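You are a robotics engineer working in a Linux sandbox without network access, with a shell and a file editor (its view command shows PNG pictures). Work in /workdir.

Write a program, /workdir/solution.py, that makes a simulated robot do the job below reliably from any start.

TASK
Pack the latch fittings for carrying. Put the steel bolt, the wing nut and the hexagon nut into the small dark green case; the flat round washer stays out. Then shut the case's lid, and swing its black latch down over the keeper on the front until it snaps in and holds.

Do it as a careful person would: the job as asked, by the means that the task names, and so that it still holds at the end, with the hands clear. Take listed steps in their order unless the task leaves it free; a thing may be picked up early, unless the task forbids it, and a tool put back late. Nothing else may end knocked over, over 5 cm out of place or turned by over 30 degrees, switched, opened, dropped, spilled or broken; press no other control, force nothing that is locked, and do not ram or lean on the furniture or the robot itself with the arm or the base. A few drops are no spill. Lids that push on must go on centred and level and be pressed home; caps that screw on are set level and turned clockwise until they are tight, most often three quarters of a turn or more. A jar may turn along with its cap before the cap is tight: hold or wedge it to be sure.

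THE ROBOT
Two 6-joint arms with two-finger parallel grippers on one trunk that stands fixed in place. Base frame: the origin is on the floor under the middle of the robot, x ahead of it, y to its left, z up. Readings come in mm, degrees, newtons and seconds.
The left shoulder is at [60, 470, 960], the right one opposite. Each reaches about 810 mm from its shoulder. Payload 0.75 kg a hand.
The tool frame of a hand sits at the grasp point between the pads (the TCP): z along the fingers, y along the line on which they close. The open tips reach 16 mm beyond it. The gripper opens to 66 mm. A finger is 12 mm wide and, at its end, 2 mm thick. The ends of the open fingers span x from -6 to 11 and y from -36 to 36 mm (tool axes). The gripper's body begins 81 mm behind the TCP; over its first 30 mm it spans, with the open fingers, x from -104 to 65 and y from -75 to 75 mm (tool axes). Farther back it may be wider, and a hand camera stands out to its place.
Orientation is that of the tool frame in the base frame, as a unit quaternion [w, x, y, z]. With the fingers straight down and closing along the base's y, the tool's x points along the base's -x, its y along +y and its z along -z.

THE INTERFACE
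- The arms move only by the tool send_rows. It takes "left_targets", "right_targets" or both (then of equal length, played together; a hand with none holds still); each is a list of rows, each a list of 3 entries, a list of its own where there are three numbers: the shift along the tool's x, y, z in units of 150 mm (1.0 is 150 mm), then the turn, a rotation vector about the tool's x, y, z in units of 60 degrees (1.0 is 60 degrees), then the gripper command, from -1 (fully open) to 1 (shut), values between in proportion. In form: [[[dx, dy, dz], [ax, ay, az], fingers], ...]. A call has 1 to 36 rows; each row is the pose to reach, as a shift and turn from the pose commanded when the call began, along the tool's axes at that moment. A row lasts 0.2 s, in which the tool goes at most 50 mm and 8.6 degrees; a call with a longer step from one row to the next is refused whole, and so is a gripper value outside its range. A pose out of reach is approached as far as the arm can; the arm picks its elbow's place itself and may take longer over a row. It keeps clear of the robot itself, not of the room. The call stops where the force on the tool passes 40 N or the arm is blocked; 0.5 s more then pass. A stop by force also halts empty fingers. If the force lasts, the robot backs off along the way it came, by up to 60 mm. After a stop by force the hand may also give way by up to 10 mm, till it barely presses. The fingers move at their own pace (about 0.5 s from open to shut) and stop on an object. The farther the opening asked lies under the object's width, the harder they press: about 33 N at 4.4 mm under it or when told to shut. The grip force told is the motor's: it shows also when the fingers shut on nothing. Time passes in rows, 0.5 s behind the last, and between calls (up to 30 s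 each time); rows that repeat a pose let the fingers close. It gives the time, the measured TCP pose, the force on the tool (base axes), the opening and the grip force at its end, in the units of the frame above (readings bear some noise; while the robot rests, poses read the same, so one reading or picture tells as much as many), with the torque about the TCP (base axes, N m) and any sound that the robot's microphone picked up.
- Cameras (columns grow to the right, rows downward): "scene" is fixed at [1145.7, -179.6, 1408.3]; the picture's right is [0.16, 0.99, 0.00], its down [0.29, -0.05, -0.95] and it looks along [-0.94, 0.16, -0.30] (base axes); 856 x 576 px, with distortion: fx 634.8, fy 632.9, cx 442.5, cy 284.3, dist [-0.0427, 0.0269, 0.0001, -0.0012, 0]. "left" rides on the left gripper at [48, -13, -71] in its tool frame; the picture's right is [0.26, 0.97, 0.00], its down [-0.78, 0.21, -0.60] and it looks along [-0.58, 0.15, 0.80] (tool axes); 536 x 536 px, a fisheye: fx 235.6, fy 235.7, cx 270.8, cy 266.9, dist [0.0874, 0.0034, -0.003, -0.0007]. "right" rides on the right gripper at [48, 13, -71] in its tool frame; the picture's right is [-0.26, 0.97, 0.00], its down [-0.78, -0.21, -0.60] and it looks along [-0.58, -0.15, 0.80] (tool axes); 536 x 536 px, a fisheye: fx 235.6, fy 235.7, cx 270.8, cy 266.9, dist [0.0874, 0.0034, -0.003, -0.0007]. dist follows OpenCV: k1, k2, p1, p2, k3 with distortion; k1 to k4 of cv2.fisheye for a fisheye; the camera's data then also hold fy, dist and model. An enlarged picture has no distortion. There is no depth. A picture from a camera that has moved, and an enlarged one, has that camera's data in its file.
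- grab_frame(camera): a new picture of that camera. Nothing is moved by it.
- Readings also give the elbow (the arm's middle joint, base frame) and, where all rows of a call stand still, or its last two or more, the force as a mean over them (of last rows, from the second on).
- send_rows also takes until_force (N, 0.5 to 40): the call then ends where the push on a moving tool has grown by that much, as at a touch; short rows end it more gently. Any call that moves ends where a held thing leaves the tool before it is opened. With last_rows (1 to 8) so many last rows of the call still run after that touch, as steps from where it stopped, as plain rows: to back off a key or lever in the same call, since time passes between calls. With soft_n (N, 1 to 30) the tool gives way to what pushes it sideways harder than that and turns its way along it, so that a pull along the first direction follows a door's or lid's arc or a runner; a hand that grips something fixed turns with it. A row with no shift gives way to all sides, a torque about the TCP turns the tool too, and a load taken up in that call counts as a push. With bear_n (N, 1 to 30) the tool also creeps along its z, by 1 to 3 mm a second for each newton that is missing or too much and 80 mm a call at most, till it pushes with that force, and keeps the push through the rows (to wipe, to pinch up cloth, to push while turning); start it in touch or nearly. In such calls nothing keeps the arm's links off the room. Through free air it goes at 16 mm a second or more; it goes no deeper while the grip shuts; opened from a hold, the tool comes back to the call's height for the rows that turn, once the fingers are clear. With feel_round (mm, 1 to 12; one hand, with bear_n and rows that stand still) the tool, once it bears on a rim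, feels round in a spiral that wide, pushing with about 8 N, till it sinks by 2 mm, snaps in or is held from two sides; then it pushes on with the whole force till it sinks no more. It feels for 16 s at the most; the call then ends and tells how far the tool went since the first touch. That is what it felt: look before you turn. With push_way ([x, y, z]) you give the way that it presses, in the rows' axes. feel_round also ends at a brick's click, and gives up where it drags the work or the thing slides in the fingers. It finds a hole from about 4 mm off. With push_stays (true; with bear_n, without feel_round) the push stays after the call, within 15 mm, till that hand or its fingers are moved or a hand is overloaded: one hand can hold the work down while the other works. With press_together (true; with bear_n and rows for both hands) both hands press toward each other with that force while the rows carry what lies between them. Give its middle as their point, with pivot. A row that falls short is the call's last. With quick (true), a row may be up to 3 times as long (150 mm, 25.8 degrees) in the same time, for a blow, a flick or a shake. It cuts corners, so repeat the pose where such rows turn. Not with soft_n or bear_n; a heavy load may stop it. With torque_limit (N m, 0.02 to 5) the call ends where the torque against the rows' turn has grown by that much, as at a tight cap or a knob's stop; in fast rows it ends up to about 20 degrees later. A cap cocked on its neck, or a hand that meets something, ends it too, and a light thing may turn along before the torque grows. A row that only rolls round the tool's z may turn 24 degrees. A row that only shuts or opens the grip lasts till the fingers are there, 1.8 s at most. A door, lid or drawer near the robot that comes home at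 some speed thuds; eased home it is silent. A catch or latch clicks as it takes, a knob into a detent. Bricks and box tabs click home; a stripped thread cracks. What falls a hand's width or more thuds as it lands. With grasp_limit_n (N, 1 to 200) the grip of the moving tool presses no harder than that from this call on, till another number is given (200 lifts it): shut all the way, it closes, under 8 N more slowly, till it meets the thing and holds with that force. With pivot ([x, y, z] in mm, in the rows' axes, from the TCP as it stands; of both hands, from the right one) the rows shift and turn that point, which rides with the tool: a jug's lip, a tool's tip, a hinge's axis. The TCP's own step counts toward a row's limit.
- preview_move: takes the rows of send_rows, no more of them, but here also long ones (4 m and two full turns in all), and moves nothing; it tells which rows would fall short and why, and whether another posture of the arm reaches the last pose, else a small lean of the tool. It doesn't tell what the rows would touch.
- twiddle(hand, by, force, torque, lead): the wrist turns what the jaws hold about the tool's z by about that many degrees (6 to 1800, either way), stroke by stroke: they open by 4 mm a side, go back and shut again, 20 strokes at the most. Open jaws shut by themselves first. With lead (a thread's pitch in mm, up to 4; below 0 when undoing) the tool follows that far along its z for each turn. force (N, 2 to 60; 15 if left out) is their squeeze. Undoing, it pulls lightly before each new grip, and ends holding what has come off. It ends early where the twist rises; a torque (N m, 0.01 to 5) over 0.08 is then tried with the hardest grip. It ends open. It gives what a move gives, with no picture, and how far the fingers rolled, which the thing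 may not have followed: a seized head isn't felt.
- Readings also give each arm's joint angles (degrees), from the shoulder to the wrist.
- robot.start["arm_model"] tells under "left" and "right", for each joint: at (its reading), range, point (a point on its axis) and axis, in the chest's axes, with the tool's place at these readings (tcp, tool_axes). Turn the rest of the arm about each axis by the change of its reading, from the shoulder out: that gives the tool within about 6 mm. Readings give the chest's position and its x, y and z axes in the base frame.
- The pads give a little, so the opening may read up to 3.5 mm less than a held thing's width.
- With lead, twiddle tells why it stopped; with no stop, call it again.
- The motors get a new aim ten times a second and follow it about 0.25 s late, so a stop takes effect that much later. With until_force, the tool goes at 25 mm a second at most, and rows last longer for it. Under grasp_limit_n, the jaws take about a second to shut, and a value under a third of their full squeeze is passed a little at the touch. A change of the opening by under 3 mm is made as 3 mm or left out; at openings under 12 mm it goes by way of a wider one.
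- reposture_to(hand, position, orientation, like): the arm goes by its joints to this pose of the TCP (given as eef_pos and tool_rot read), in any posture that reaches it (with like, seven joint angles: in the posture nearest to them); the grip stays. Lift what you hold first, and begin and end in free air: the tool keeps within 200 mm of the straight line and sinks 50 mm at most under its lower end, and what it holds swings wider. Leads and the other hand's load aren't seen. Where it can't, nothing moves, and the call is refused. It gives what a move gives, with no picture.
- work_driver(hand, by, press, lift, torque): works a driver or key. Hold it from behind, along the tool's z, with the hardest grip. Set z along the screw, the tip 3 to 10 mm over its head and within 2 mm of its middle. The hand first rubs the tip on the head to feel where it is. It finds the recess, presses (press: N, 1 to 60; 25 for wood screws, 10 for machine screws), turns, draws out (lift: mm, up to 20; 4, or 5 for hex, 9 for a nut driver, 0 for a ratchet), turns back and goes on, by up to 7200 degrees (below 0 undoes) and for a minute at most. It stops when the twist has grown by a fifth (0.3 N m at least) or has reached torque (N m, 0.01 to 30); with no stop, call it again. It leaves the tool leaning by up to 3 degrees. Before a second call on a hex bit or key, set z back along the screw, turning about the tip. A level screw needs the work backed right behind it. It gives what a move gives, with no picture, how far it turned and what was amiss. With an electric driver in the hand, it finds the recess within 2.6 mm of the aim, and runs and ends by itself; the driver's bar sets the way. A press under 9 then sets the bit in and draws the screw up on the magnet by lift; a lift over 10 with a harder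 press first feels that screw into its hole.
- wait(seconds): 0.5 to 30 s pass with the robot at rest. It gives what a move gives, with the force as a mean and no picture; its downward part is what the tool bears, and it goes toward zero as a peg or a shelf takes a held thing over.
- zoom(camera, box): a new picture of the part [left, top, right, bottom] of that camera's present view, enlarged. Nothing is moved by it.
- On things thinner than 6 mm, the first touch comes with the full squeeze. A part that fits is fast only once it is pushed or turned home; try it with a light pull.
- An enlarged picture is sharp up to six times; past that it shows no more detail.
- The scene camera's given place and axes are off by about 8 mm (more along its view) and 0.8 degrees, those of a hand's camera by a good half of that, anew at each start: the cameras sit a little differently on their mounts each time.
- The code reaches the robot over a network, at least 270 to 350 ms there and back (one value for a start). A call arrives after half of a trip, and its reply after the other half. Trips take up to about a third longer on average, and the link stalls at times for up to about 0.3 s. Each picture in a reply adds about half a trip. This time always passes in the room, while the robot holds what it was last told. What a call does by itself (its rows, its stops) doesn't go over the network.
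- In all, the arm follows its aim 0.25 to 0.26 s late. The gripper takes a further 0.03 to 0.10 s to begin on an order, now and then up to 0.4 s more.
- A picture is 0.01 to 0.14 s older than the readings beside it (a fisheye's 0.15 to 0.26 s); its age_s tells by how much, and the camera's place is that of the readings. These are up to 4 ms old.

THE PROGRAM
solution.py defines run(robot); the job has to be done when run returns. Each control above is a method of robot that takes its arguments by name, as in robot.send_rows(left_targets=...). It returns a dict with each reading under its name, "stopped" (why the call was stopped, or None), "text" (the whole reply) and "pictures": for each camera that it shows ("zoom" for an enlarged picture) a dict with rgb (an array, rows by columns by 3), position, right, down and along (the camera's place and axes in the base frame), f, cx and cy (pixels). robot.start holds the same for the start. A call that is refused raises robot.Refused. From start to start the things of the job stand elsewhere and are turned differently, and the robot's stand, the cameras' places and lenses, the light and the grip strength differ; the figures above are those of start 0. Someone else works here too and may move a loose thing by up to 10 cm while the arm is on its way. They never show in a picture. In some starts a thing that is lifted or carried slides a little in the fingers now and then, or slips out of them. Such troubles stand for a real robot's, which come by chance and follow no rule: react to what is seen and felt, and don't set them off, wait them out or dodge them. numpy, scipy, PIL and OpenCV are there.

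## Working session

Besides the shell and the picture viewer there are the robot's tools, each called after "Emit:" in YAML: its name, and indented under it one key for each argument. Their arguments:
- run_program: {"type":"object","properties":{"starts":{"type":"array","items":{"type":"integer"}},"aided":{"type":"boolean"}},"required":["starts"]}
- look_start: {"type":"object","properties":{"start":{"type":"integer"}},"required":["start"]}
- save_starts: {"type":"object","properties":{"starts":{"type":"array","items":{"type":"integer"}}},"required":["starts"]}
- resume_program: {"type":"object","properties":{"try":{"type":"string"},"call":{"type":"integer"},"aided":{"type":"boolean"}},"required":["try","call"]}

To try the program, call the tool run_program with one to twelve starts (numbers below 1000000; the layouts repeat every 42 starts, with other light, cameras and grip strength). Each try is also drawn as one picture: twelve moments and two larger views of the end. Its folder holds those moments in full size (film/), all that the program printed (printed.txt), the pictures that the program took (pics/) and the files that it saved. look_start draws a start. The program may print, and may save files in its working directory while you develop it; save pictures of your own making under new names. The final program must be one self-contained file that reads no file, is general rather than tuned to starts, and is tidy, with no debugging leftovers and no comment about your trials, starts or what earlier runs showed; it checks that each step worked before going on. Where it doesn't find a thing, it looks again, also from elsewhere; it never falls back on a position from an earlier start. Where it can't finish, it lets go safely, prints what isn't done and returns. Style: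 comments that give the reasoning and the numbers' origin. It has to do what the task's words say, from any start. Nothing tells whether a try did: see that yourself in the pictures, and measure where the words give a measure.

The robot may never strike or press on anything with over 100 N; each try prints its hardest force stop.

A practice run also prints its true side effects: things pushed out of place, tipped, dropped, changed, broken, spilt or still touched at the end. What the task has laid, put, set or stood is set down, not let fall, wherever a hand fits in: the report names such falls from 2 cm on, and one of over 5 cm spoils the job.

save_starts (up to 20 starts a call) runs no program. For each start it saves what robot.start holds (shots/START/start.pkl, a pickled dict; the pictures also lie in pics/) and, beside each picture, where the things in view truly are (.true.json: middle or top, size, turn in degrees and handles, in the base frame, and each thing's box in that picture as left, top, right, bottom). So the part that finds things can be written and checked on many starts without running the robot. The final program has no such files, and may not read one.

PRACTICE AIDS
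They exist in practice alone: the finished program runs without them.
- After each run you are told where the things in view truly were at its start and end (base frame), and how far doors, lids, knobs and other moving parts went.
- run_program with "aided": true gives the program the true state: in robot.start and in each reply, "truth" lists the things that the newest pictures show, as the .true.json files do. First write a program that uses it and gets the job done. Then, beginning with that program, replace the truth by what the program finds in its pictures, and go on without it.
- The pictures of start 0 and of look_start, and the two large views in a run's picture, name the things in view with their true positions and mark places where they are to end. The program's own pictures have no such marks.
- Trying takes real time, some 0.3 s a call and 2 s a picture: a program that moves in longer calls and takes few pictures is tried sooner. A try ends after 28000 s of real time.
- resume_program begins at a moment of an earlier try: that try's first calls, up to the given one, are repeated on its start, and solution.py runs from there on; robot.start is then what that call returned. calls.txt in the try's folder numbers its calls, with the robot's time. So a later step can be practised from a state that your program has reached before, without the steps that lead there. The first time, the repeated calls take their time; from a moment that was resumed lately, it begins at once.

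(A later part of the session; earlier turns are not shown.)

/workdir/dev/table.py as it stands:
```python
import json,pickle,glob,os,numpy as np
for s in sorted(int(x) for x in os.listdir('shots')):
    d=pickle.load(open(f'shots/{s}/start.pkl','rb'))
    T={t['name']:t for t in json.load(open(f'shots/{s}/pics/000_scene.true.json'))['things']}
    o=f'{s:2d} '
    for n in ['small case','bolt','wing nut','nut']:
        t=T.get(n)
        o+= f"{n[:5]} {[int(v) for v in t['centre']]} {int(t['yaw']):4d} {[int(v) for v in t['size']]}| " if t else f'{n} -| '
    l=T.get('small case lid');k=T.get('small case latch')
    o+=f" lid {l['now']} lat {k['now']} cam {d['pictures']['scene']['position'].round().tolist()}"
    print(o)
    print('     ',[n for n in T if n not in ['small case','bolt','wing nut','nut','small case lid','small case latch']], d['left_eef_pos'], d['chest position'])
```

View /workdir/dev/m0.png

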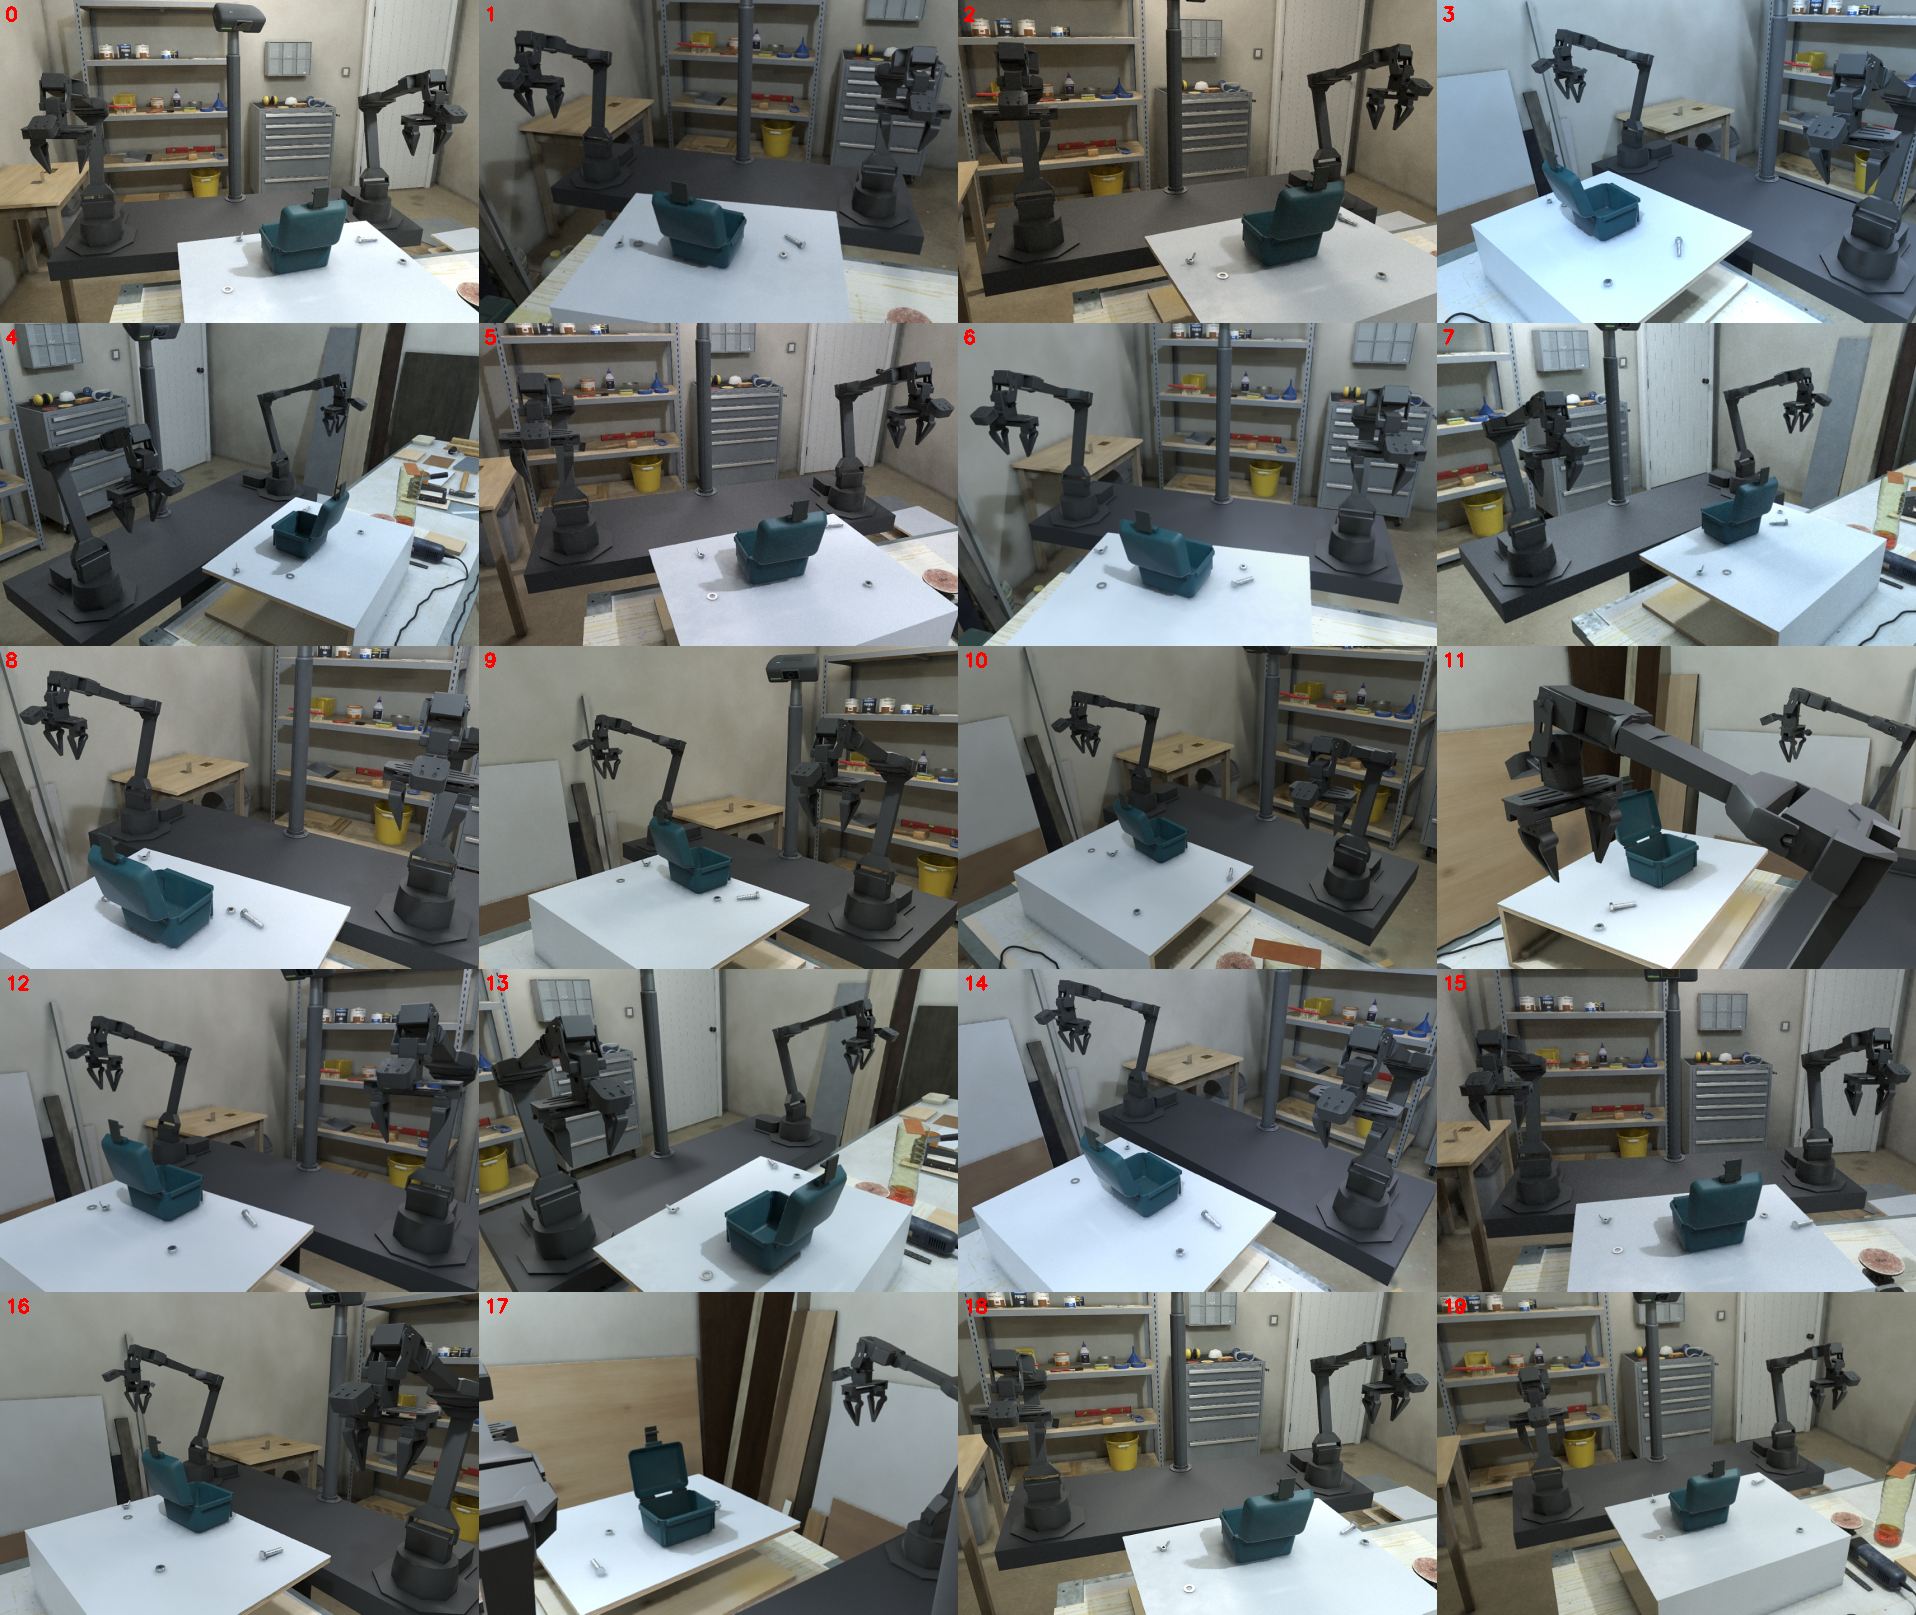

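View /workdir/dev/m1.png

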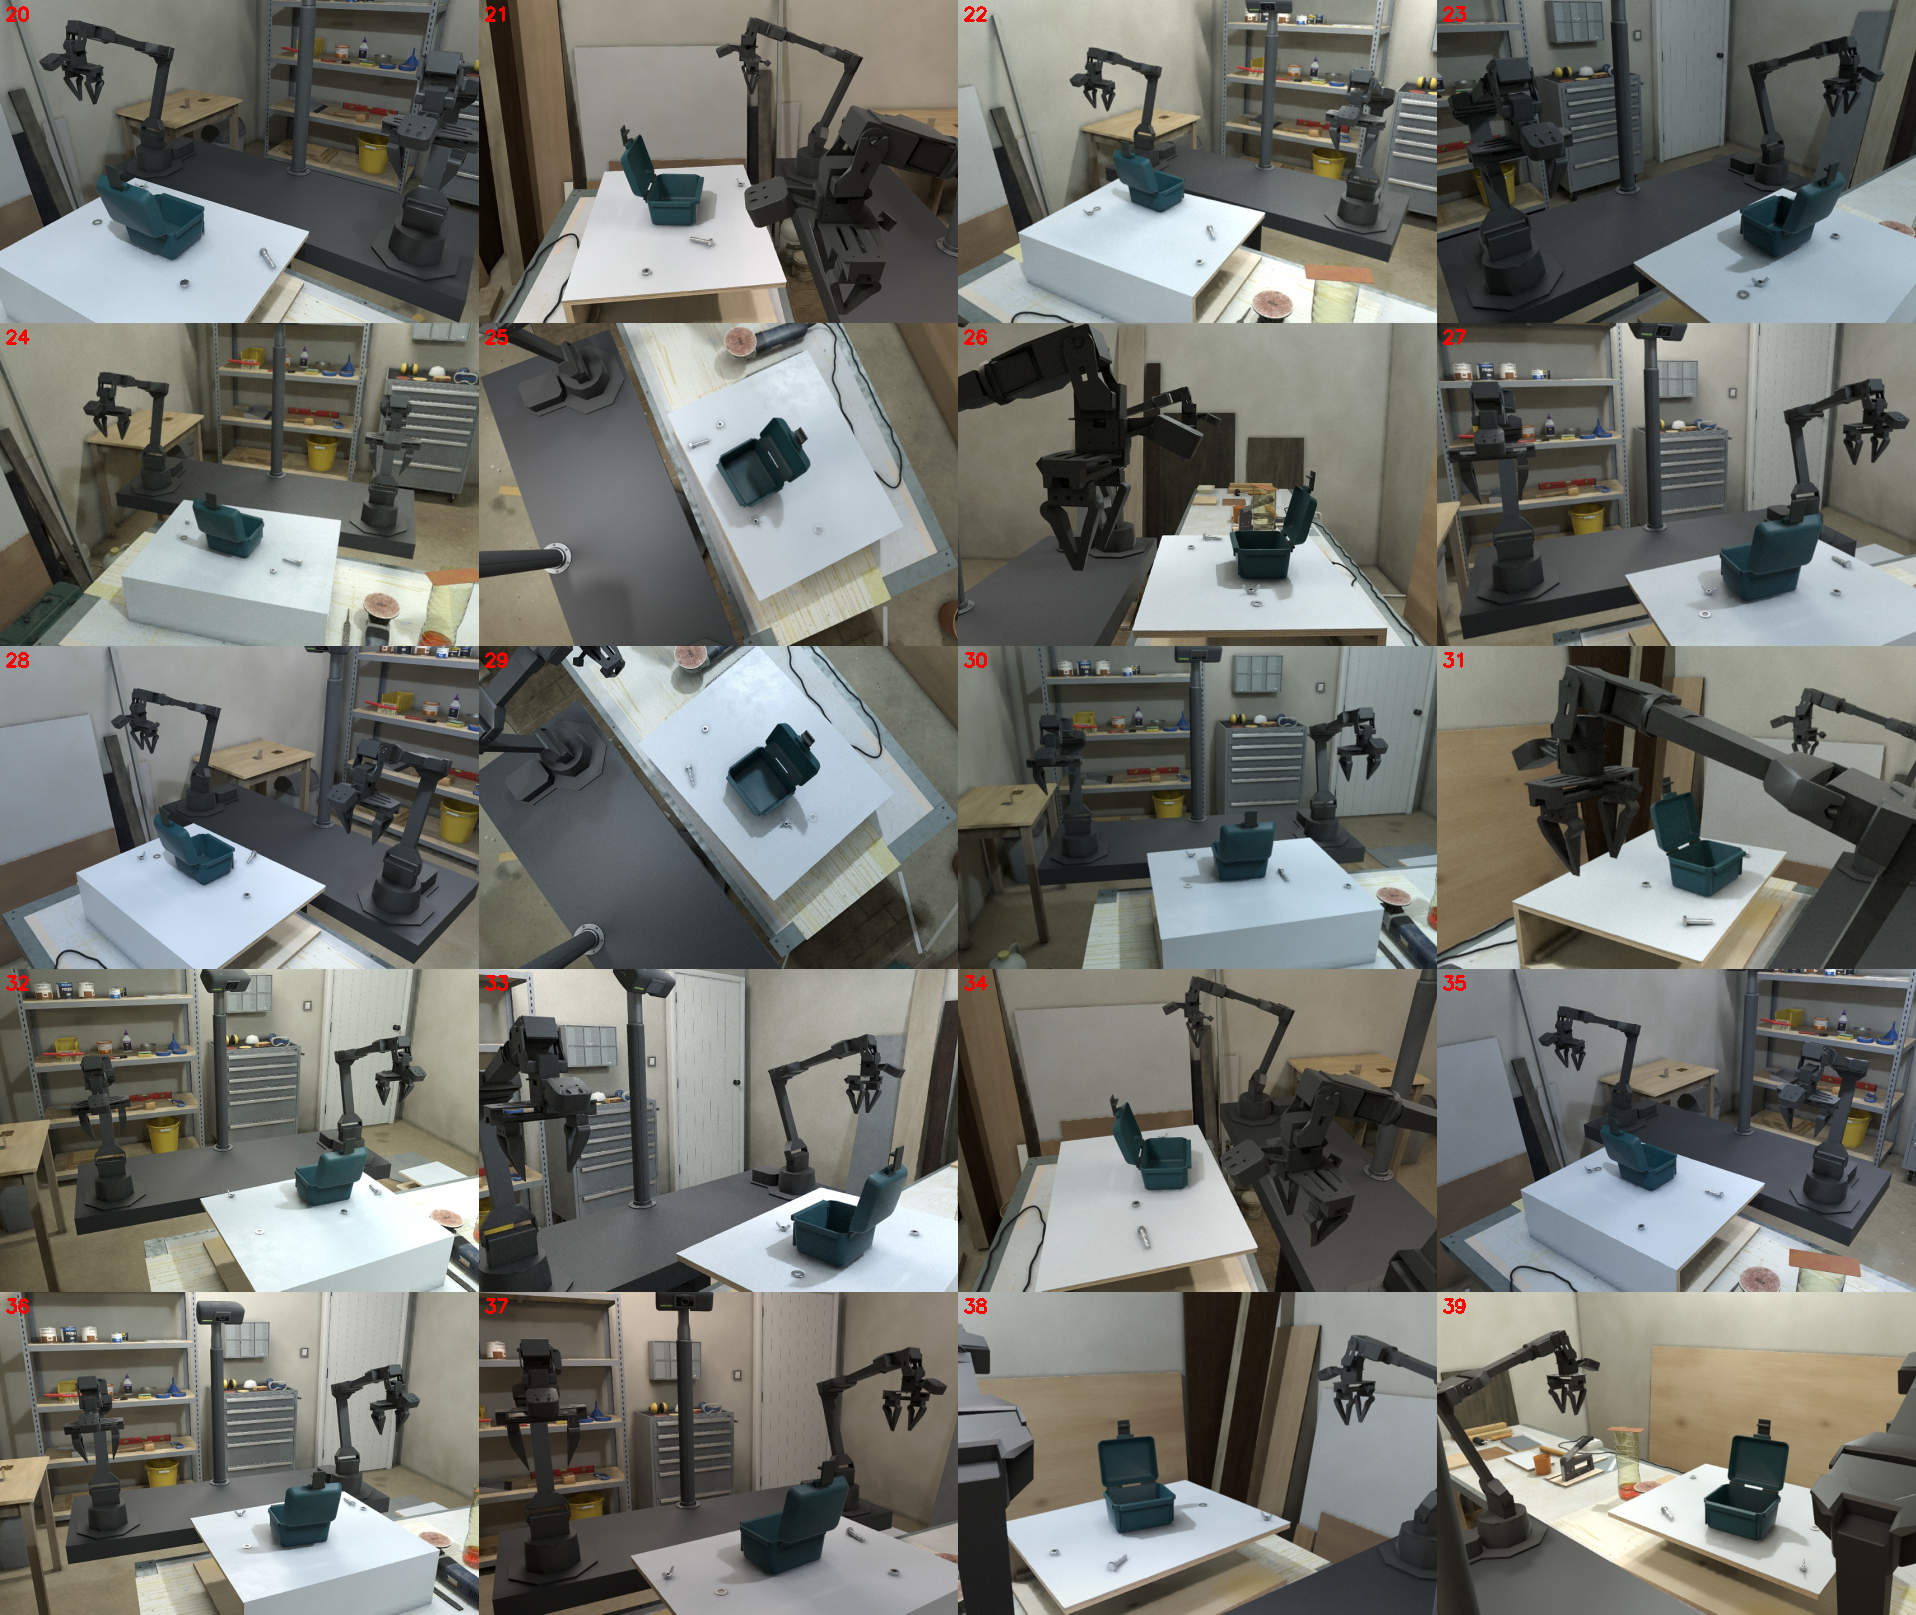

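```bash
cd /workdir; python3 dev/table.py | tail -12; python3 - <<'E'
import json
for s in [3,13,25]:
    for t in json.load(open(f'shots/{s}/pics/000_scene.true.json'))['things']: print(s,t)
E
cat > solution.py <<'E'
import numpy as np, cv2
def run(robot):
    T={t['name']:t for t in (robot.start['truth']['things'] if isinstance(robot.start['truth'],dict) else robot.start['truth'])}
    print(type(robot.start['truth']), robot.start['truth'])
    bs=[T[n]['box'] for n in ['small case','small case lid','small case latch'] if 'box' in T[n]]
    print(bs)
E
```

```text
40 small [447, 42, 958]  -86 [150, 130, 75]| bolt [398, 194, 930]   82 [58, 20, 17]| wing  [495, -203, 931]  -98 [38, 12, 19]| nut [591, 232, 925]  124 [19, 16, 8]|  lid 105.0 lat 80.0 cam [931.0, 711.0, 1311.0]
      ['glue spreader', 'used sanding disc', 'grinder pad'] [300.2, 470.3, 1157.4] [-0.2, -0.0, 960.2]
41 small [396, -57, 958]  -87 [150, 130, 75]| bolt [312, 235, 930]   -8 [58, 20, 17]| wing  [292, -98, 931]  -62 [38, 12, 19]| nut [334, 191, 925]  128 [19, 16, 8]|  lid 105.0 lat 80.0 cam [993.0, -475.0, 1467.0]
      ['glue spreader', 'used sanding disc', 'grinder pad', 'cut-off glue bottle'] [300.4, 469.7, 1157.6] [-0.0, 0.1, 960.1]
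42 small [405, 66, 958]  -84 [150, 130, 75]| bolt [360, 289, 930]   89 [58, 20, 17]| wing  [292, -53, 931]  144 [38, 12, 19]| nut [473, 324, 925]   71 [19, 16, 8]|  lid 105.0 lat 80.0 cam [-443.0, 507.0, 1345.0]
      ['glue spreader', 'used sanding disc', 'grinder pad', 'cut-off glue bottle'] [300.3, 469.5, 1157.7] [-0.0, 0.0, 960.1]
43 small [475, 56, 958]  -98 [150, 130, 75]| bolt [405, 249, 930] -127 [58, 20, 17]| wing  [516, -149, 931] -177 [38, 12, 19]| nut [464, 229, 925]  121 [19, 16, 8]|  lid 105.0 lat 80.0 cam [955.0, 682.0, 1343.0]
      ['glue spreader', 'used sanding disc', 'grinder pad', 'cut-off glue bottle'] [300.0, 470.1, 1158.1] [0.1, 0.0, 960.1]
44 small [446, 53, 958]  -89 [150, 130, 75]| bolt [381, 296, 930]   17 [58, 20, 17]| wing  [430, -155, 931]  -53 [38, 12, 19]| nut [617, 192, 925]  163 [19, 16, 8]|  lid 105.0 lat 80.0 cam [-86.0, 765.0, 1338.0]
      ['glue spreader', 'used sanding disc', 'grinder pad', 'cut-off glue bottle'] [300.2, 470.3, 1157.5] [0.0, 0.1, 959.8]
45 small [472, -43, 958]  -91 [150, 130, 75]| bolt [421, 170, 930]   46 [58, 20, 17]| wing  [524, -256, 931]   85 [38, 12, 19]| nut [603, 152, 925]   17 [19, 16, 8]|  lid 105.0 lat 80.0 cam [1153.0, 384.0, 1501.0]
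      ['glue spreader', 'used sanding disc', 'grinder pad', 'cut-off glue bottle', 'washer', 'laminate chip'] [300.3, 469.4, 1157.2] [0.0, 0.3, 960.0]
3 {'name': 'bolt', 'centre': [421.0, 170.0, 930.0], 'size': [58.0, 20.0, 17.0], 'yaw': 46.0, 'tilt': 0, 'foot_top_z': [921.0, 938.0], 'box': [424, 422, 439, 459]}
3 {'name': 'small case', 'centre': [472.0, -43.0, 958.0], 'size': [150.0, 130.0, 75.0], 'yaw': -91.0, 'tilt': 0, 'foot_top_z': [921.0, 996.0], 'box': [240, 326, 364, 431]}
3 {'name': 'wing nut', 'centre': [524.0, -256.0, 931.0], 'size': [38.0, 12.0, 19.0], 'yaw': 85.0, 'tilt': 0, 'foot_top_z': [921.0, 940.0], 'box': [194, 348, 206, 364]}
3 {'name': 'nut', 'centre': [603.0, 152.0, 925.0], 'size': [19.0, 16.0, 8.0], 'yaw': 17.0, 'tilt': 0, 'foot_top_z': [921.0, 929.0], 'box': [296, 498, 314, 514]}
3 {'name': 'small case lid', 'centre': [575.0, -45.0, 1054.0], 'handles': [[583.0, -95.0, 1112.0]], 'moves': 'turns', 'axis': [0.02, 1.0, 0.0], 'pivot': [541.0, -44.0, 997.0], 'now': 105.0, 'shut_open': [0.0, 105.0], 'box': [187, 283, 284, 391]}
3 {'name': 'small case latch', 'centre': [593.0, -45.0, 1139.0], 'handles': [[596.0, -45.0, 1156.0]], 'moves': 'turns', 'axis': [0.02, 1.0, 0.0], 'pivot': [584.0, -45.0, 1120.0], 'now': 80.0, 'shut_open': [0.0, 80.0], 'box': [191, 263, 216, 304]}
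3 {'name': 'glue spreader', 'centre': [575.0, 555.0, 1021.0], 'size': [132.0, 50.0, 1.0], 'yaw': -65.0, 'tilt': 0, 'foot_top_z': [1020.0, 1021.0]}
3 {'name': 'used sanding disc', 'centre': [535.0, 405.0, 851.0], 'size': [100.0, 100.0, 1.0], 'yaw': -90.0, 'tilt': 0, 'foot_top_z': [851.0, 852.0]}
3 {'name': 'grinder pad', 'centre': [535.0, 405.0, 844.0], 'moves': 'turns', 'axis': [0.0, 0.0, 1.0], 'pivot': [535.0, 405.0, 842.0], 'now': 0.0, 'shut_open': [0.0, 360.0]}
3 {'name': 'cut-off glue bottle', 'centre': [575.0, 555.0, 885.0], 'size': [88.0, 85.0, 270.0], 'yaw': -90.0, 'tilt': 0, 'foot_top_z': [750.0, 1020.0]}
3 {'name': 'washer', 'centre': [500.0, -210.0, 922.0], 'size': [24.0, 24.0, 3.0], 'yaw': -90.0, 'tilt': 0, 'foot_top_z': [921.0, 924.0], 'box': [221, 363, 232, 370]}
3 {'name': 'laminate chip', 'centre': [390.0, -365.0, 751.0], 'size': [25.0, 10.0, 1.0], 'yaw': -30.0, 'tilt': 0, 'foot_top_z': [750.0, 751.0]}
3 {'name': 'laminate chip', 'centre': [475.0, 485.0, 751.0], 'size': [34.0, 9.0, 1.0], 'yaw': -65.0, 'tilt': 0, 'foot_top_z': [750.0, 751.0]}
13 {'name': 'bolt', 'centre': [256.0, 72.0, 930.0], 'size': [58.0, 20.0, 17.0], 'yaw': 147.0, 'tilt': 0, 'foot_top_z': [921.0, 938.0], 'box': [515, 338, 535, 358]}
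13 {'name': 'small case', 'centre': [475.0, -212.0, 958.0], 'size': [150.0, 130.0, 75.0], 'yaw': -92.0, 'tilt': 0, 'foot_top_z': [921.0, 996.0], 'box': [438, 394, 598, 542]}
13 {'name': 'wing nut', 'centre': [242.0, -279.0, 931.0], 'size': [38.0, 12.0, 19.0], 'yaw': 27.0, 'tilt': 0, 'foot_top_z': [921.0, 940.0], 'box': [333, 420, 359, 438]}
13 {'name': 'nut', 'centre': [352.0, 60.0, 925.0], 'size': [19.0, 16.0, 8.0], 'yaw': -42.0, 'tilt': 0, 'foot_top_z': [921.0, 929.0], 'box': [561, 365, 574, 375]}
13 {'name': 'small case lid', 'centre': [578.0, -216.0, 1054.0], 'handles': [[585.0, -266.0, 1112.0]], 'moves': 'turns', 'axis': [0.04, 1.0, 0.0], 'pivot': [544.0, -215.0, 997.0], 'now': 105.0, 'shut_open': [0.0, 105.0], 'box': [526, 348, 657, 495]}
13 {'name': 'small case latch', 'centre': [596.0, -217.0, 1139.0], 'handles': [[599.0, -217.0, 1156.0]], 'moves': 'turns', 'axis': [0.04, 1.0, 0.0], 'pivot': [587.0, -216.0, 1120.0], 'now': 80.0, 'shut_open': [0.0, 80.0], 'box': [608, 330, 643, 384]}
13 {'name': 'glue spreader', 'centre': [525.0, 405.0, 1021.0], 'size': [132.0, 50.0, 1.0], 'yaw': -65.0, 'tilt': 0, 'foot_top_z': [1020.0, 1021.0], 'box': [757, 267, 798, 297]}
13 {'name': 'washer', 'centre': [450.0, -360.0, 922.0], 'size': [24.0, 24.0, 3.0], 'yaw': -90.0, 'tilt': 0, 'foot_top_z': [921.0, 924.0], 'box': [395, 538, 418, 557]}
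13 {'name': 'cut-off glue bottle', 'centre': [525.0, 405.0, 885.0], 'size': [88.0, 85.0, 270.0], 'yaw': -90.0, 'tilt': 0, 'foot_top_z': [750.0, 1020.0], 'box': [729, 274, 806, 425]}
13 {'name': 'laminate chip', 'centre': [340.0, -515.0, 751.0], 'size': [25.0, 10.0, 1.0], 'yaw': -30.0, 'tilt': 0, 'foot_top_z': [750.0, 751.0]}
13 {'name': 'used sanding disc', 'centre': [485.0, 255.0, 851.0], 'size': [100.0, 100.0, 1.0], 'yaw': -90.0, 'tilt': 0, 'foot_top_z': [851.0, 852.0], 'box': [669, 379, 734, 409]}
13 {'name': 'grinder pad', 'centre': [485.0, 255.0, 844.0], 'moves': 'turns', 'axis': [0.0, 0.0, 1.0], 'pivot': [485.0, 255.0, 842.0], 'now': 0.0, 'shut_open': [0.0, 360.0]}
13 {'name': 'laminate chip', 'centre': [440.0, 425.0, 751.0], 'size': [22.0, 12.0, 1.0], 'yaw': 30.0, 'tilt': 0, 'foot_top_z': [750.0, 751.0]}
13 {'name': 'laminate chip', 'centre': [425.0, 335.0, 751.0], 'size': [34.0, 9.0, 1.0], 'yaw': -65.0, 'tilt': 0, 'foot_top_z': [750.0, 751.0]}
13 {'name': 'staple gun lever', 'centre': [523.0, 742.0, 878.0], 'handles': [[569.0, 751.0, 896.0]], 'moves': 'turns', 'axis': [-0.19, 0.98, 0.0], 'pivot': [458.0, 729.0, 852.0], 'now': -0.0, 'shut_open': [0.0, 24.0], 'box': [783, 293, 867, 312]}
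25 {'name': 'bolt', 'centre': [292.0, 135.0, 930.0], 'size': [58.0, 20.0, 17.0], 'yaw': -6.0, 'tilt': 0, 'foot_top_z': [921.0, 938.0], 'box': [374, 206, 411, 225]}
25 {'name': 'small case', 'centre': [379.0, -4.0, 958.0], 'size': [150.0, 130.0, 75.0], 'yaw': -82.0, 'tilt': 0, 'foot_top_z': [921.0, 996.0], 'box': [423, 205, 545, 330]}
25 {'name': 'wing nut', 'centre': [351.0, -123.0, 931.0], 'size': [38.0, 12.0, 19.0], 'yaw': -36.0, 'tilt': 0, 'foot_top_z': [921.0, 940.0], 'box': [482, 349, 507, 360]}
25 {'name': 'nut', 'centre': [366.0, 163.0, 925.0], 'size': [19.0, 16.0, 8.0], 'yaw': 111.0, 'tilt': 0, 'foot_top_z': [921.0, 929.0], 'box': [424, 175, 437, 188]}
25 {'name': 'small case lid', 'centre': [481.0, 10.0, 1054.0], 'handles': [[496.0, -38.0, 1112.0]], 'moves': 'turns', 'axis': [-0.13, 0.99, 0.0], 'pivot': [447.0, 6.0, 997.0], 'now': 105.0, 'shut_open': [0.0, 105.0], 'box': [499, 169, 592, 285]}
25 {'name': 'small case latch', 'centre': [499.0, 13.0, 1139.0], 'handles': [[502.0, 13.0, 1156.0]], 'moves': 'turns', 'axis': [-0.13, 0.99, 0.0], 'pivot': [490.0, 11.0, 1120.0], 'now': 80.0, 'shut_open': [0.0, 80.0], 'box': [562, 186, 588, 217]}
25 {'name': 'glue spreader', 'centre': [575.0, 555.0, 1021.0], 'size': [132.0, 50.0, 1.0], 'yaw': -65.0, 'tilt': 0, 'foot_top_z': [1020.0, 1021.0]}
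25 {'name': 'used sanding disc', 'centre': [535.0, 405.0, 851.0], 'size': [100.0, 100.0, 1.0], 'yaw': -90.0, 'tilt': 0, 'foot_top_z': [851.0, 852.0], 'box': [437, 6, 496, 60]}
25 {'name': 'grinder pad', 'centre': [535.0, 405.0, 844.0], 'moves': 'turns', 'axis': [0.0, 0.0, 1.0], 'pivot': [535.0, 405.0, 842.0], 'now': 0.0, 'shut_open': [0.0, 360.0], 'box': [437, 36, 493, 61]}
25 {'name': 'cut-off glue bottle', 'centre': [575.0, 555.0, 885.0], 'size': [88.0, 85.0, 270.0], 'yaw': -90.0, 'tilt': 0, 'foot_top_z': [750.0, 1020.0], 'box': [431, -15, 474, 0]}
25 {'name': 'washer', 'centre': [500.0, -210.0, 922.0], 'size': [24.0, 24.0, 3.0], 'yaw': -90.0, 'tilt': 0, 'foot_top_z': [921.0, 924.0], 'box': [597, 361, 613, 377]}
25 {'name': 'laminate chip', 'centre': [390.0, -365.0, 751.0], 'size': [25.0, 10.0, 1.0], 'yaw': -30.0, 'tilt': 0, 'foot_top_z': [750.0, 751.0], 'box': [553, 477, 568, 485]}
25 {'name': 'laminate chip', 'centre': [475.0, 485.0, 751.0], 'size': [34.0, 9.0, 1.0], 'yaw': -65.0, 'tilt': 0, 'foot_top_z': [750.0, 751.0], 'box': [409, 25, 425, 40]}
```

Emit:
run_program:
  starts: [21]
  aided: true

```text
start 21: the program ran to its end; ended at 0 s after 0 calls; force stops 0; side effects: none; picture: runs/005_start21/film.png
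truly, at the start (base frame, mm): bolt middle [466.0, 53.0, 930.0], turned -27.0 degrees; small case middle [527.0, -88.0, 958.0], turned -95.0 degrees; wing nut middle [349.0, -224.0, 931.0], turned 122.0 degrees; nut middle [582.0, 155.0, 925.0], turned 106.0 degrees; small case lid middle [629.0, -97.0, 1054.0], turned to 105.0 degrees (shut 0.0, open 105.0); small case latch middle [648.0, -99.0, 1139.0], turned to 80.0 degrees (shut 0.0, open 80.0); glue spreader middle [625.0, 505.0, 1021.0], turned -65.0 degrees; cut-off glue bottle middle [625.0, 505.0, 885.0], turned -90.0 degrees; used sanding disc middle [585.0, 355.0, 851.0], turned -90.0 degrees; laminate chip middle [440.0, -415.0, 751.0], turned -30.0 degrees; grinder pad middle [585.0, 355.0, 844.0], turned to 0.0 degrees (shut 0.0, open 360.0)
truly, at the end (base frame, mm): bolt middle [466.0, 53.0, 930.0], turned -27.0 degrees; small case middle [527.0, -88.0, 958.0], turned -95.0 degrees; wing nut middle [349.0, -224.0, 931.0], turned 122.0 degrees; nut middle [582.0, 155.0, 925.0], turned 106.0 degrees; small case lid middle [629.0, -97.0, 1054.0], turned to 105.0 degrees (shut 0.0, open 105.0); small case latch middle [648.0, -99.0, 1139.0], turned to 80.0 degrees (shut 0.0, open 80.0); glue spreader middle [625.0, 505.0, 1021.0], turned -65.0 degrees; cut-off glue bottle middle [625.0, 505.0, 885.0], turned -90.0 degrees; used sanding disc middle [585.0, 355.0, 851.0], turned -90.0 degrees; laminate chip middle [440.0, -415.0, 751.0], turned -30.0 degrees; grinder pad middle [585.0, 355.0, 844.0], turned to 0.0 degrees (shut 0.0, open 360.0)
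truly, parts that move: small case lid turns from 0 (shut) to 105 (open) degrees: 105 at the start, 105 to 105 on the way, 105 at the end; small case latch turns from 0 (shut) to 80 (open) degrees: 80 at the start, 80 to 80 on the way, 80 at the end; grinder pad turns from 0 (shut) to 360 (open) degrees: 0 at the start, 0 to 0 on the way, 0 at the end
<class 'list'> [{'name': 'bolt', 'centre': [466.0, 53.0, 930.0], 'size': [58.0, 20.0, 17.0], 'yaw': -27.0, 'tilt': 0, 'foot_top_z': [921.0, 938.0]}, {'name': 'small case', 'centre': [527.0, -88.0, 958.0], 'size': [150.0, 130.0, 75.0], 'yaw': -95.0, 'tilt': 0, 'foot_top_z': [921.0, 996.0]}, {'name': 'wing nut', 'centre': [349.0, -224.0, 931.0], 'size': [38.0, 12.0, 19.0], 'yaw': 122.0, 'tilt': 0, 'foot_top_z': [921.0, 940.0]}, {'name': 'nut', 'centre': [582.0, 155.0, 925.0], 'size': [19.0, 16.0, 8.0], 'yaw': 106.0, 'tilt': 0, 'foot_top_z': [921.0, 929.0]}, {'name': 'small case lid', 'centre': [629.0, -97.0, 1054.0], 'handles': [[634.0, -147.0, 1112.0]], 'moves': 'turns', 'axis': [0.09, 1.0, 0.0], 'pivot': [596.0, -94.0, 997.0], 'now': 105.0, 'shut_open': [0.0, 105.0]}, {'name': 'small case latch', 'centre': [648.0, -99.0, 1139.0], 'handles': [[651.0, -99.0, 1156.0]], 'moves': 'turns', 'axis': [0.09, 1.0, 0.0], 'pivot': [639.0, -98.0, 1120.0], 'now': 80.0, 'shut_open': [0.0, 80.0]}, {'name': 'glue spreader', 'centre': [625.0, 505.0, 1021.0], 'size': [132.0, 50.0, 1.0], 'yaw': -65.0, 'tilt': 0, 'foot_top_z': [1020.0, 1021.0]}, {'name': 'cut-off glue bottle', 'centre': [625.0, 505.0, 885.0], 'size': [88.0, 85.0, 270.0], 'yaw': -90.0, 'tilt': 0, 'foot_top_z': [750.0, 1020.0]}, {'name': 'used sanding disc', 'centre': [585.0, 355.0, 851.0], 'size': [100.0, 100.0, 1.0], 'yaw': -90.0, 'tilt': 0, 'foot_top_z': [851.0, 852.0]}, {'name':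 'laminate chip', 'centre': [440.0, -415.0, 751.0], 'size': [25.0, 10.0, 1.0], 'yaw': -30.0, 'tilt': 0, 'foot_top_z': [750.0, 751.0]}, {'name': 'grinder pad', 'centre': [585.0, 355.0, 844.0], 'moves': 'turns', 'axis': [0.0, 0.0, 1.0], 'pivot': [585.0, 355.0, 842.0], 'now': 0.0, 'shut_open': [0.0, 360.0]}]
[]
```

```bash
cd /workdir; cat > solution.py <<'E'
import numpy as np, cv2
def proj(c,P):
    d=np.array(P,float)-c['position']
    x,y,z=d@c['right'],d@c['down'],d@c['along']
    return np.array([c['cx']+c['f']*x/z,c['cy']+c['fy']*y/z]), z
def run(robot):
    T={t['name']:t for t in robot.start['truth']}
    c=robot.start['pictures']['scene']
    def z(P,r):
        p,d=proj(c,P); h=c['f']*r/d
        o=robot.zoom(camera='scene',box=[int(p[0]-h),int(p[1]-h),int(p[0]+h),int(p[1]+h)])
        print(o['text'], {k:(v if k!='rgb' else v.shape) for k,v in o['pictures']['zoom'].items()})
    cc=np.array(T['small case']['centre'])
    z(cc+[30,0,75],150)
    z(T['small case latch']['centre'],50)
    z(cc+[-65,0,20],60)
    z(T['wing nut']['centre'],40)
    z(T['bolt']['centre'],45)
    z(T['nut']['centre'],40)
E
```

```text
(no output)
```

Emit:
run_program:
  starts: [26,38,13]
  aided: true

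```text
start 26: the program ran to its end; ended at 3 s after 6 calls; force stops 0; side effects: none; picture: runs/006_start26/film.png
truly, at the start (base frame, mm): bolt middle [396.0, 312.0, 930.0], turned -3.0 degrees; small case middle [515.0, 81.0, 958.0], turned -86.0 degrees; wing nut middle [491.0, -59.0, 931.0], turned 3.0 degrees; nut middle [340.0, 224.0, 925.0], turned 166.0 degrees; small case lid middle [618.0, 88.0, 1054.0], turned to 105.0 degrees (shut 0.0, open 105.0); small case latch middle [636.0, 89.0, 1139.0], turned to 80.0 degrees (shut 0.0, open 80.0); glue spreader middle [575.0, 655.0, 1021.0], turned -65.0 degrees; used sanding disc middle [535.0, 505.0, 851.0], turned -90.0 degrees; grinder pad middle [535.0, 505.0, 844.0], turned to 0.0 degrees (shut 0.0, open 360.0); cut-off glue bottle middle [575.0, 655.0, 885.0], turned -90.0 degrees
truly, at the end (base frame, mm): bolt middle [396.0, 312.0, 930.0], turned -3.0 degrees; small case middle [515.0, 81.0, 958.0], turned -86.0 degrees; wing nut middle [491.0, -59.0, 931.0], turned 3.0 degrees; nut middle [340.0, 224.0, 925.0], turned 166.0 degrees; small case lid middle [618.0, 88.0, 1054.0], turned to 105.0 degrees (shut 0.0, open 105.0); small case latch middle [636.0, 89.0, 1139.0], turned to 80.0 degrees (shut 0.0, open 80.0); glue spreader middle [575.0, 655.0, 1021.0], turned -65.0 degrees; used sanding disc middle [535.0, 505.0, 851.0], turned -90.0 degrees; grinder pad middle [535.0, 505.0, 844.0], turned to 0.0 degrees (shut 0.0, open 360.0); cut-off glue bottle middle [575.0, 655.0, 885.0], turned -90.0 degrees
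truly, parts that move: small case lid turns from 0 (shut) to 105 (open) degrees: 105 at the start, 105 to 105 on the way, 105 at the end; small case latch turns from 0 (shut) to 80 (open) degrees: 80 at the start, 80 to 80 on the way, 80 at the end; grinder pad turns from 0 (shut) to 360 (open) degrees: 0 at the start, 0 to 0 on the way, 0 at the end
2.55 times; it has an f, cx and cy of its own {'position': array([ 443.6, -904.2, 1309.3]), 'right': array([0.9986, 0.0521, 0.    ]), 'down': array([ 0.0089, -0.1705, -0.9853]), 'along': array([-0.0513,  0.984 , -0.1707]), 'f': 1913.0, 'cx': 138.5, 'cy': 88.1, 'age_s': 0.103, 'rgb': (575, 856, 3)}
7.51 times; it has an f, cx and cy of its own {'position': array([ 443.6, -904.2, 1309.3]), 'right': array([0.9986, 0.0521, 0.    ]), 'down': array([ 0.0089, -0.1705, -0.9853]), 'along': array([-0.0513,  0.984 , -0.1707]), 'f': 5623.5, 'cx': -951.4, 'cy': 289.6, 'age_s': 0.104, 'rgb': (575, 856, 3)}
6.48 times; it has an f, cx and cy of its own {'position': array([ 443.6, -904.2, 1309.3]), 'right': array([0.9986, 0.0521, 0.    ]), 'down': array([ 0.0089, -0.1705, -0.9853]), 'along': array([-0.0513,  0.984 , -0.1707]), 'f': 4856.0, 'cx': 157.8, 'cy': -460.0, 'age_s': 0.126, 'rgb': (575, 856, 3)}
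8.47 times; it has an f, cx and cy of its own {'position': array([ 443.6, -904.2, 1309.3]), 'right': array([0.9986, 0.0521, 0.    ]), 'down': array([ 0.0089, -0.1705, -0.9853]), 'along': array([-0.0513,  0.984 , -0.1707]), 'f': 6340.4, 'cx': -218.6, 'cy': -1342.1, 'age_s': 0.128, 'rgb': (575, 856, 3)}
10.59 times; it has an f, cx and cy of its own {'position': array([ 443.6, -904.2, 1309.3]), 'right': array([0.9986, 0.0521, 0.    ]), 'down': array([ 0.0089, -0.1705, -0.9853]), 'along': array([-0.0513,  0.984 , -0.1707]), 'f': 7930.4, 'cx': 332.2, 'cy': -751.3, 'age_s': 0.103, 'rgb': (575, 856, 3)}
11.44 times; it has an f, cx and cy of its own {'position': array([ 443.6, -904.2, 1309.3]), 'right': array([0.9986, 0.0521, 0.    ]), 'down': array([ 0.0089, -0.1705, -0.9853]), 'along': array([-0.0513,  0.984 , -0.1707]), 'f': 8566.9, 'cx': 759.6, 'cy': -1052.9, 'age_s': 0.121, 'rgb': (575, 856, 3)}

start 38: the program ran to its end; ended at 3 s after 6 calls; force stops 0; side effects: none; picture: runs/006_start38/film.png
truly, at the start (base frame, mm): bolt middle [326.0, 214.0, 930.0], turned -55.0 degrees; small case middle [492.0, 83.0, 958.0], turned -99.0 degrees; wing nut middle [324.0, -182.0, 931.0], turned 8.0 degrees; nut middle [443.0, 307.0, 925.0], turned 125.0 degrees; small case lid middle [594.0, 66.0, 1054.0], turned to 105.0 degrees (shut 0.0, open 105.0); small case latch middle [612.0, 63.0, 1139.0], turned to 80.0 degrees (shut 0.0, open 80.0); glue spreader middle [575.0, 655.0, 1021.0], turned -65.0 degrees; used sanding disc middle [535.0, 505.0, 851.0], turned -90.0 degrees; grinder pad middle [535.0, 505.0, 844.0], turned to 0.0 degrees (shut 0.0, open 360.0); cut-off glue bottle middle [575.0, 655.0, 885.0], turned -90.0 degrees
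truly, at the end (base frame, mm): bolt middle [326.0, 214.0, 930.0], turned -55.0 degrees; small case middle [492.0, 83.0, 958.0], turned -99.0 degrees; wing nut middle [324.0, -182.0, 931.0], turned 8.0 degrees; nut middle [443.0, 307.0, 925.0], turned 125.0 degrees; small case lid middle [594.0, 66.0, 1054.0], turned to 105.0 degrees (shut 0.0, open 105.0); small case latch middle [612.0, 63.0, 1139.0], turned to 80.0 degrees (shut 0.0, open 80.0); glue spreader middle [575.0, 655.0, 1021.0], turned -65.0 degrees; used sanding disc middle [535.0, 505.0, 851.0], turned -90.0 degrees; grinder pad middle [535.0, 505.0, 844.0], turned to 0.0 degrees (shut 0.0, open 360.0); cut-off glue bottle middle [575.0, 655.0, 885.0], turned -90.0 degrees
truly, parts that move: small case lid turns from 0 (shut) to 105 (open) degrees: 105 at the start, 105 to 105 on the way, 105 at the end; small case latch turns from 0 (shut) to 80 (open) degrees: 80 at the start, 80 to 80 on the way, 80 at the end; grinder pad turns from 0 (shut) to 360 (open) degrees: 0 at the start, 0 to 0 on the way, 0 at the end
2.63 times; it has an f, cx and cy of its own {'position': array([-396.3,  498.1, 1347.7]), 'right': array([-0.5764, -0.8172,  0.    ]), 'down': array([-0.1941,  0.1369, -0.9714]), 'along': array([ 0.7938, -0.5599, -0.2375]), 'f': 1969.6, 'cx': 792.3, 'cy': 154.2, 'age_s': 0.087, 'rgb': (575, 856, 3)}
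8.40 times; it has an f, cx and cy of its own {'position': array([-396.3,  498.1, 1347.7]), 'right': array([-0.5764, -0.8172,  0.    ]), 'down': array([-0.1941,  0.1369, -0.9714]), 'along': array([ 0.7938, -0.5599, -0.2375]), 'f': 6293.6, 'cx': 1732.1, 'cy': 593.9, 'age_s': 0.109, 'rgb': (575, 856, 3)}
6.20 times; it has an f, cx and cy of its own {'position': array([-396.3,  498.1, 1347.7]), 'right': array([-0.5764, -0.8172,  0.    ]), 'down': array([-0.1941,  0.1369, -0.9714]), 'along': array([ 0.7938, -0.5599, -0.2375]), 'f': 4644.6, 'cx': 1077.1, 'cy': -390.0, 'age_s': 0.064, 'rgb': (575, 856, 3)}
9.99 times; it has an f, cx and cy of its own {'position': array([-396.3,  498.1, 1347.7]), 'right': array([-0.5764, -0.8172,  0.    ]), 'down': array([-0.1941,  0.1369, -0.9714]), 'along': array([ 0.7938, -0.5599, -0.2375]), 'f': 7478.8, 'cx': -573.8, 'cy': -929.2, 'age_s': 0.098, 'rgb': (575, 856, 3)}
6.98 times; it has an f, cx and cy of its own {'position': array([-396.3,  498.1, 1347.7]), 'right': array([-0.5764, -0.8172,  0.    ]), 'down': array([-0.1941,  0.1369, -0.9714]), 'along': array([ 0.7938, -0.5599, -0.2375]), 'f': 5227.6, 'cx': 1591.2, 'cy': -1141.7, 'age_s': 0.11, 'rgb': (575, 856, 3)}
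8.29 times; it has an f, cx and cy of its own {'position': array([-396.3,  498.1, 1347.7]), 'right': array([-0.5764, -0.8172,  0.    ]), 'down': array([-0.1941,  0.1369, -0.9714]), 'along': array([ 0.7938, -0.5599, -0.2375]), 'f': 6209.7, 'cx': 2776.7, 'cy': -1292.8, 'age_s': 0.085, 'rgb': (575, 856, 3)}

start 13: the program ran to its end; ended at 3 s after 6 calls; force stops 0; side effects: none; picture: runs/006_start13/film.png
truly, at the start (base frame, mm): bolt middle [256.0, 72.0, 930.0], turned 147.0 degrees; small case middle [475.0, -212.0, 958.0], turned -92.0 degrees; wing nut middle [242.0, -279.0, 931.0], turned 27.0 degrees; nut middle [352.0, 60.0, 925.0], turned -42.0 degrees; small case lid middle [578.0, -216.0, 1054.0], turned to 105.0 degrees (shut 0.0, open 105.0); small case latch middle [596.0, -217.0, 1139.0], turned to 80.0 degrees (shut 0.0, open 80.0); glue spreader middle [525.0, 405.0, 1021.0], turned -65.0 degrees; washer middle [450.0, -360.0, 922.0], turned -90.0 degrees; cut-off glue bottle middle [525.0, 405.0, 885.0], turned -90.0 degrees; laminate chip middle [340.0, -515.0, 751.0], turned -30.0 degrees; used sanding disc middle [485.0, 255.0, 851.0], turned -90.0 degrees; grinder pad middle [485.0, 255.0, 844.0], turned to 0.0 degrees (shut 0.0, open 360.0); laminate chip middle [440.0, 425.0, 751.0], turned 30.0 degrees; laminate chip middle [425.0, 335.0, 751.0], turned -65.0 degrees; staple gun lever middle [523.0, 742.0, 878.0], turned to -0.0 degrees (shut 0.0, open 24.0)
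truly, at the end (base frame, mm): bolt middle [256.0, 72.0, 930.0], turned 147.0 degrees; small case middle [475.0, -212.0, 958.0], turned -92.0 degrees; wing nut middle [242.0, -279.0, 931.0], turned 27.0 degrees; nut middle [352.0, 60.0, 925.0], turned -42.0 degrees; small case lid middle [578.0, -216.0, 1054.0], turned to 105.0 degrees (shut 0.0, open 105.0); small case latch middle [596.0, -217.0, 1139.0], turned to 80.0 degrees (shut 0.0, open 80.0); glue spreader middle [525.0, 405.0, 1021.0], turned -65.0 degrees; washer middle [450.0, -360.0, 922.0], turned -90.0 degrees; cut-off glue bottle middle [525.0, 405.0, 885.0], turned -90.0 degrees; laminate chip middle [340.0, -515.0, 751.0], turned -30.0 degrees; used sanding disc middle [485.0, 255.0, 851.0], turned -90.0 degrees; grinder pad middle [485.0, 255.0, 844.0], turned to 0.0 degrees (shut 0.0, open 360.0); laminate chip middle [440.0, 425.0, 751.0], turned 30.0 degrees; laminate chip middle [425.0, 335.0, 751.0], turned -65.0 degrees; staple gun lever middle [523.0, 742.0, 878.0], turned to -0.0 degrees (shut 0.0, open 24.0)
truly, parts that move: small case lid turns from 0 (shut) to 105 (open) degrees: 105 at the start, 105 to 105 on the way, 105 at the end; small case latch turns from 0 (shut) to 80 (open) degrees: 80 at the start, 80 to 80 on the way, 80 at the end; grinder pad turns from 0 (shut) to 360 (open) degrees: 0 at the start, 0 to 0 on the way, 0 at the end; staple gun lever turns from 0 (shut) to 24 (open) degrees: -0 at the start, -0 to -0 on the way, -0 at the end
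1.96 times; it has an f, cx and cy of its own {'position': array([ 843.1, -690.7, 1405.6]), 'right': array([0.699 , 0.7151, 0.    ]), 'down': array([ 0.2526, -0.2469, -0.9355]), 'along': array([-0.669 ,  0.654 , -0.3532]), 'f': 1267.5, 'cx': 224.9, 'cy': 10.4, 'age_s': 0.041, 'rgb': (575, 856, 3)}
4.98 times; it has an f, cx and cy of its own {'position': array([ 843.1, -690.7, 1405.6]), 'right': array([0.699 , 0.7151, 0.    ]), 'down': array([ 0.2526, -0.2469, -0.9355]), 'along': array([-0.669 ,  0.654 , -0.3532]), 'f': 3223.6, 'cx': -517.4, 'cy': -108.5, 'age_s': 0.018, 'rgb': (575, 856, 3)}
5.52 times; it has an f, cx and cy of its own {'position': array([ 843.1, -690.7, 1405.6]), 'right': array([0.699 , 0.7151, 0.    ]), 'down': array([ 0.2526, -0.2469, -0.9355]), 'along': array([-0.669 ,  0.654 , -0.3532]), 'f': 3572.2, 'cx': 244.4, 'cy': -530.5, 'age_s': 0.019, 'rgb': (575, 856, 3)}
9.17 times; it has an f, cx and cy of its own {'position': array([ 843.1, -690.7, 1405.6]), 'right': array([0.699 , 0.7151, 0.    ]), 'down': array([ 0.2526, -0.2469, -0.9355]), 'along': array([-0.669 ,  0.654 , -0.3532]), 'f': 5933.0, 'cx': 1324.2, 'cy': -1056.7, 'age_s': 0.034, 'rgb': (575, 856, 3)}
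10.38 times; it has an f, cx and cy of its own {'position': array([ 843.1, -690.7, 1405.6]), 'right': array([0.699 , 0.7151, 0.    ]), 'down': array([ 0.2526, -0.2469, -0.9355]), 'along': array([-0.669 ,  0.654 , -0.3532]), 'f': 6716.2, 'cx': -424.9, 'cy': -392.7, 'age_s': 0.038, 'rgb': (575, 856, 3)}
10.95 times; it has an f, cx and cy of its own {'position': array([ 843.1, -690.7, 1405.6]), 'right': array([0.699 , 0.7151, 0.    ]), 'down': array([ 0.2526, -0.2469, -0.9355]), 'along': array([-0.669 ,  0.654 , -0.3532]), 'f': 7081.6, 'cx': -956.1, 'cy': -711.2, 'age_s': 0.042, 'rgb': (575, 856, 3)}
```

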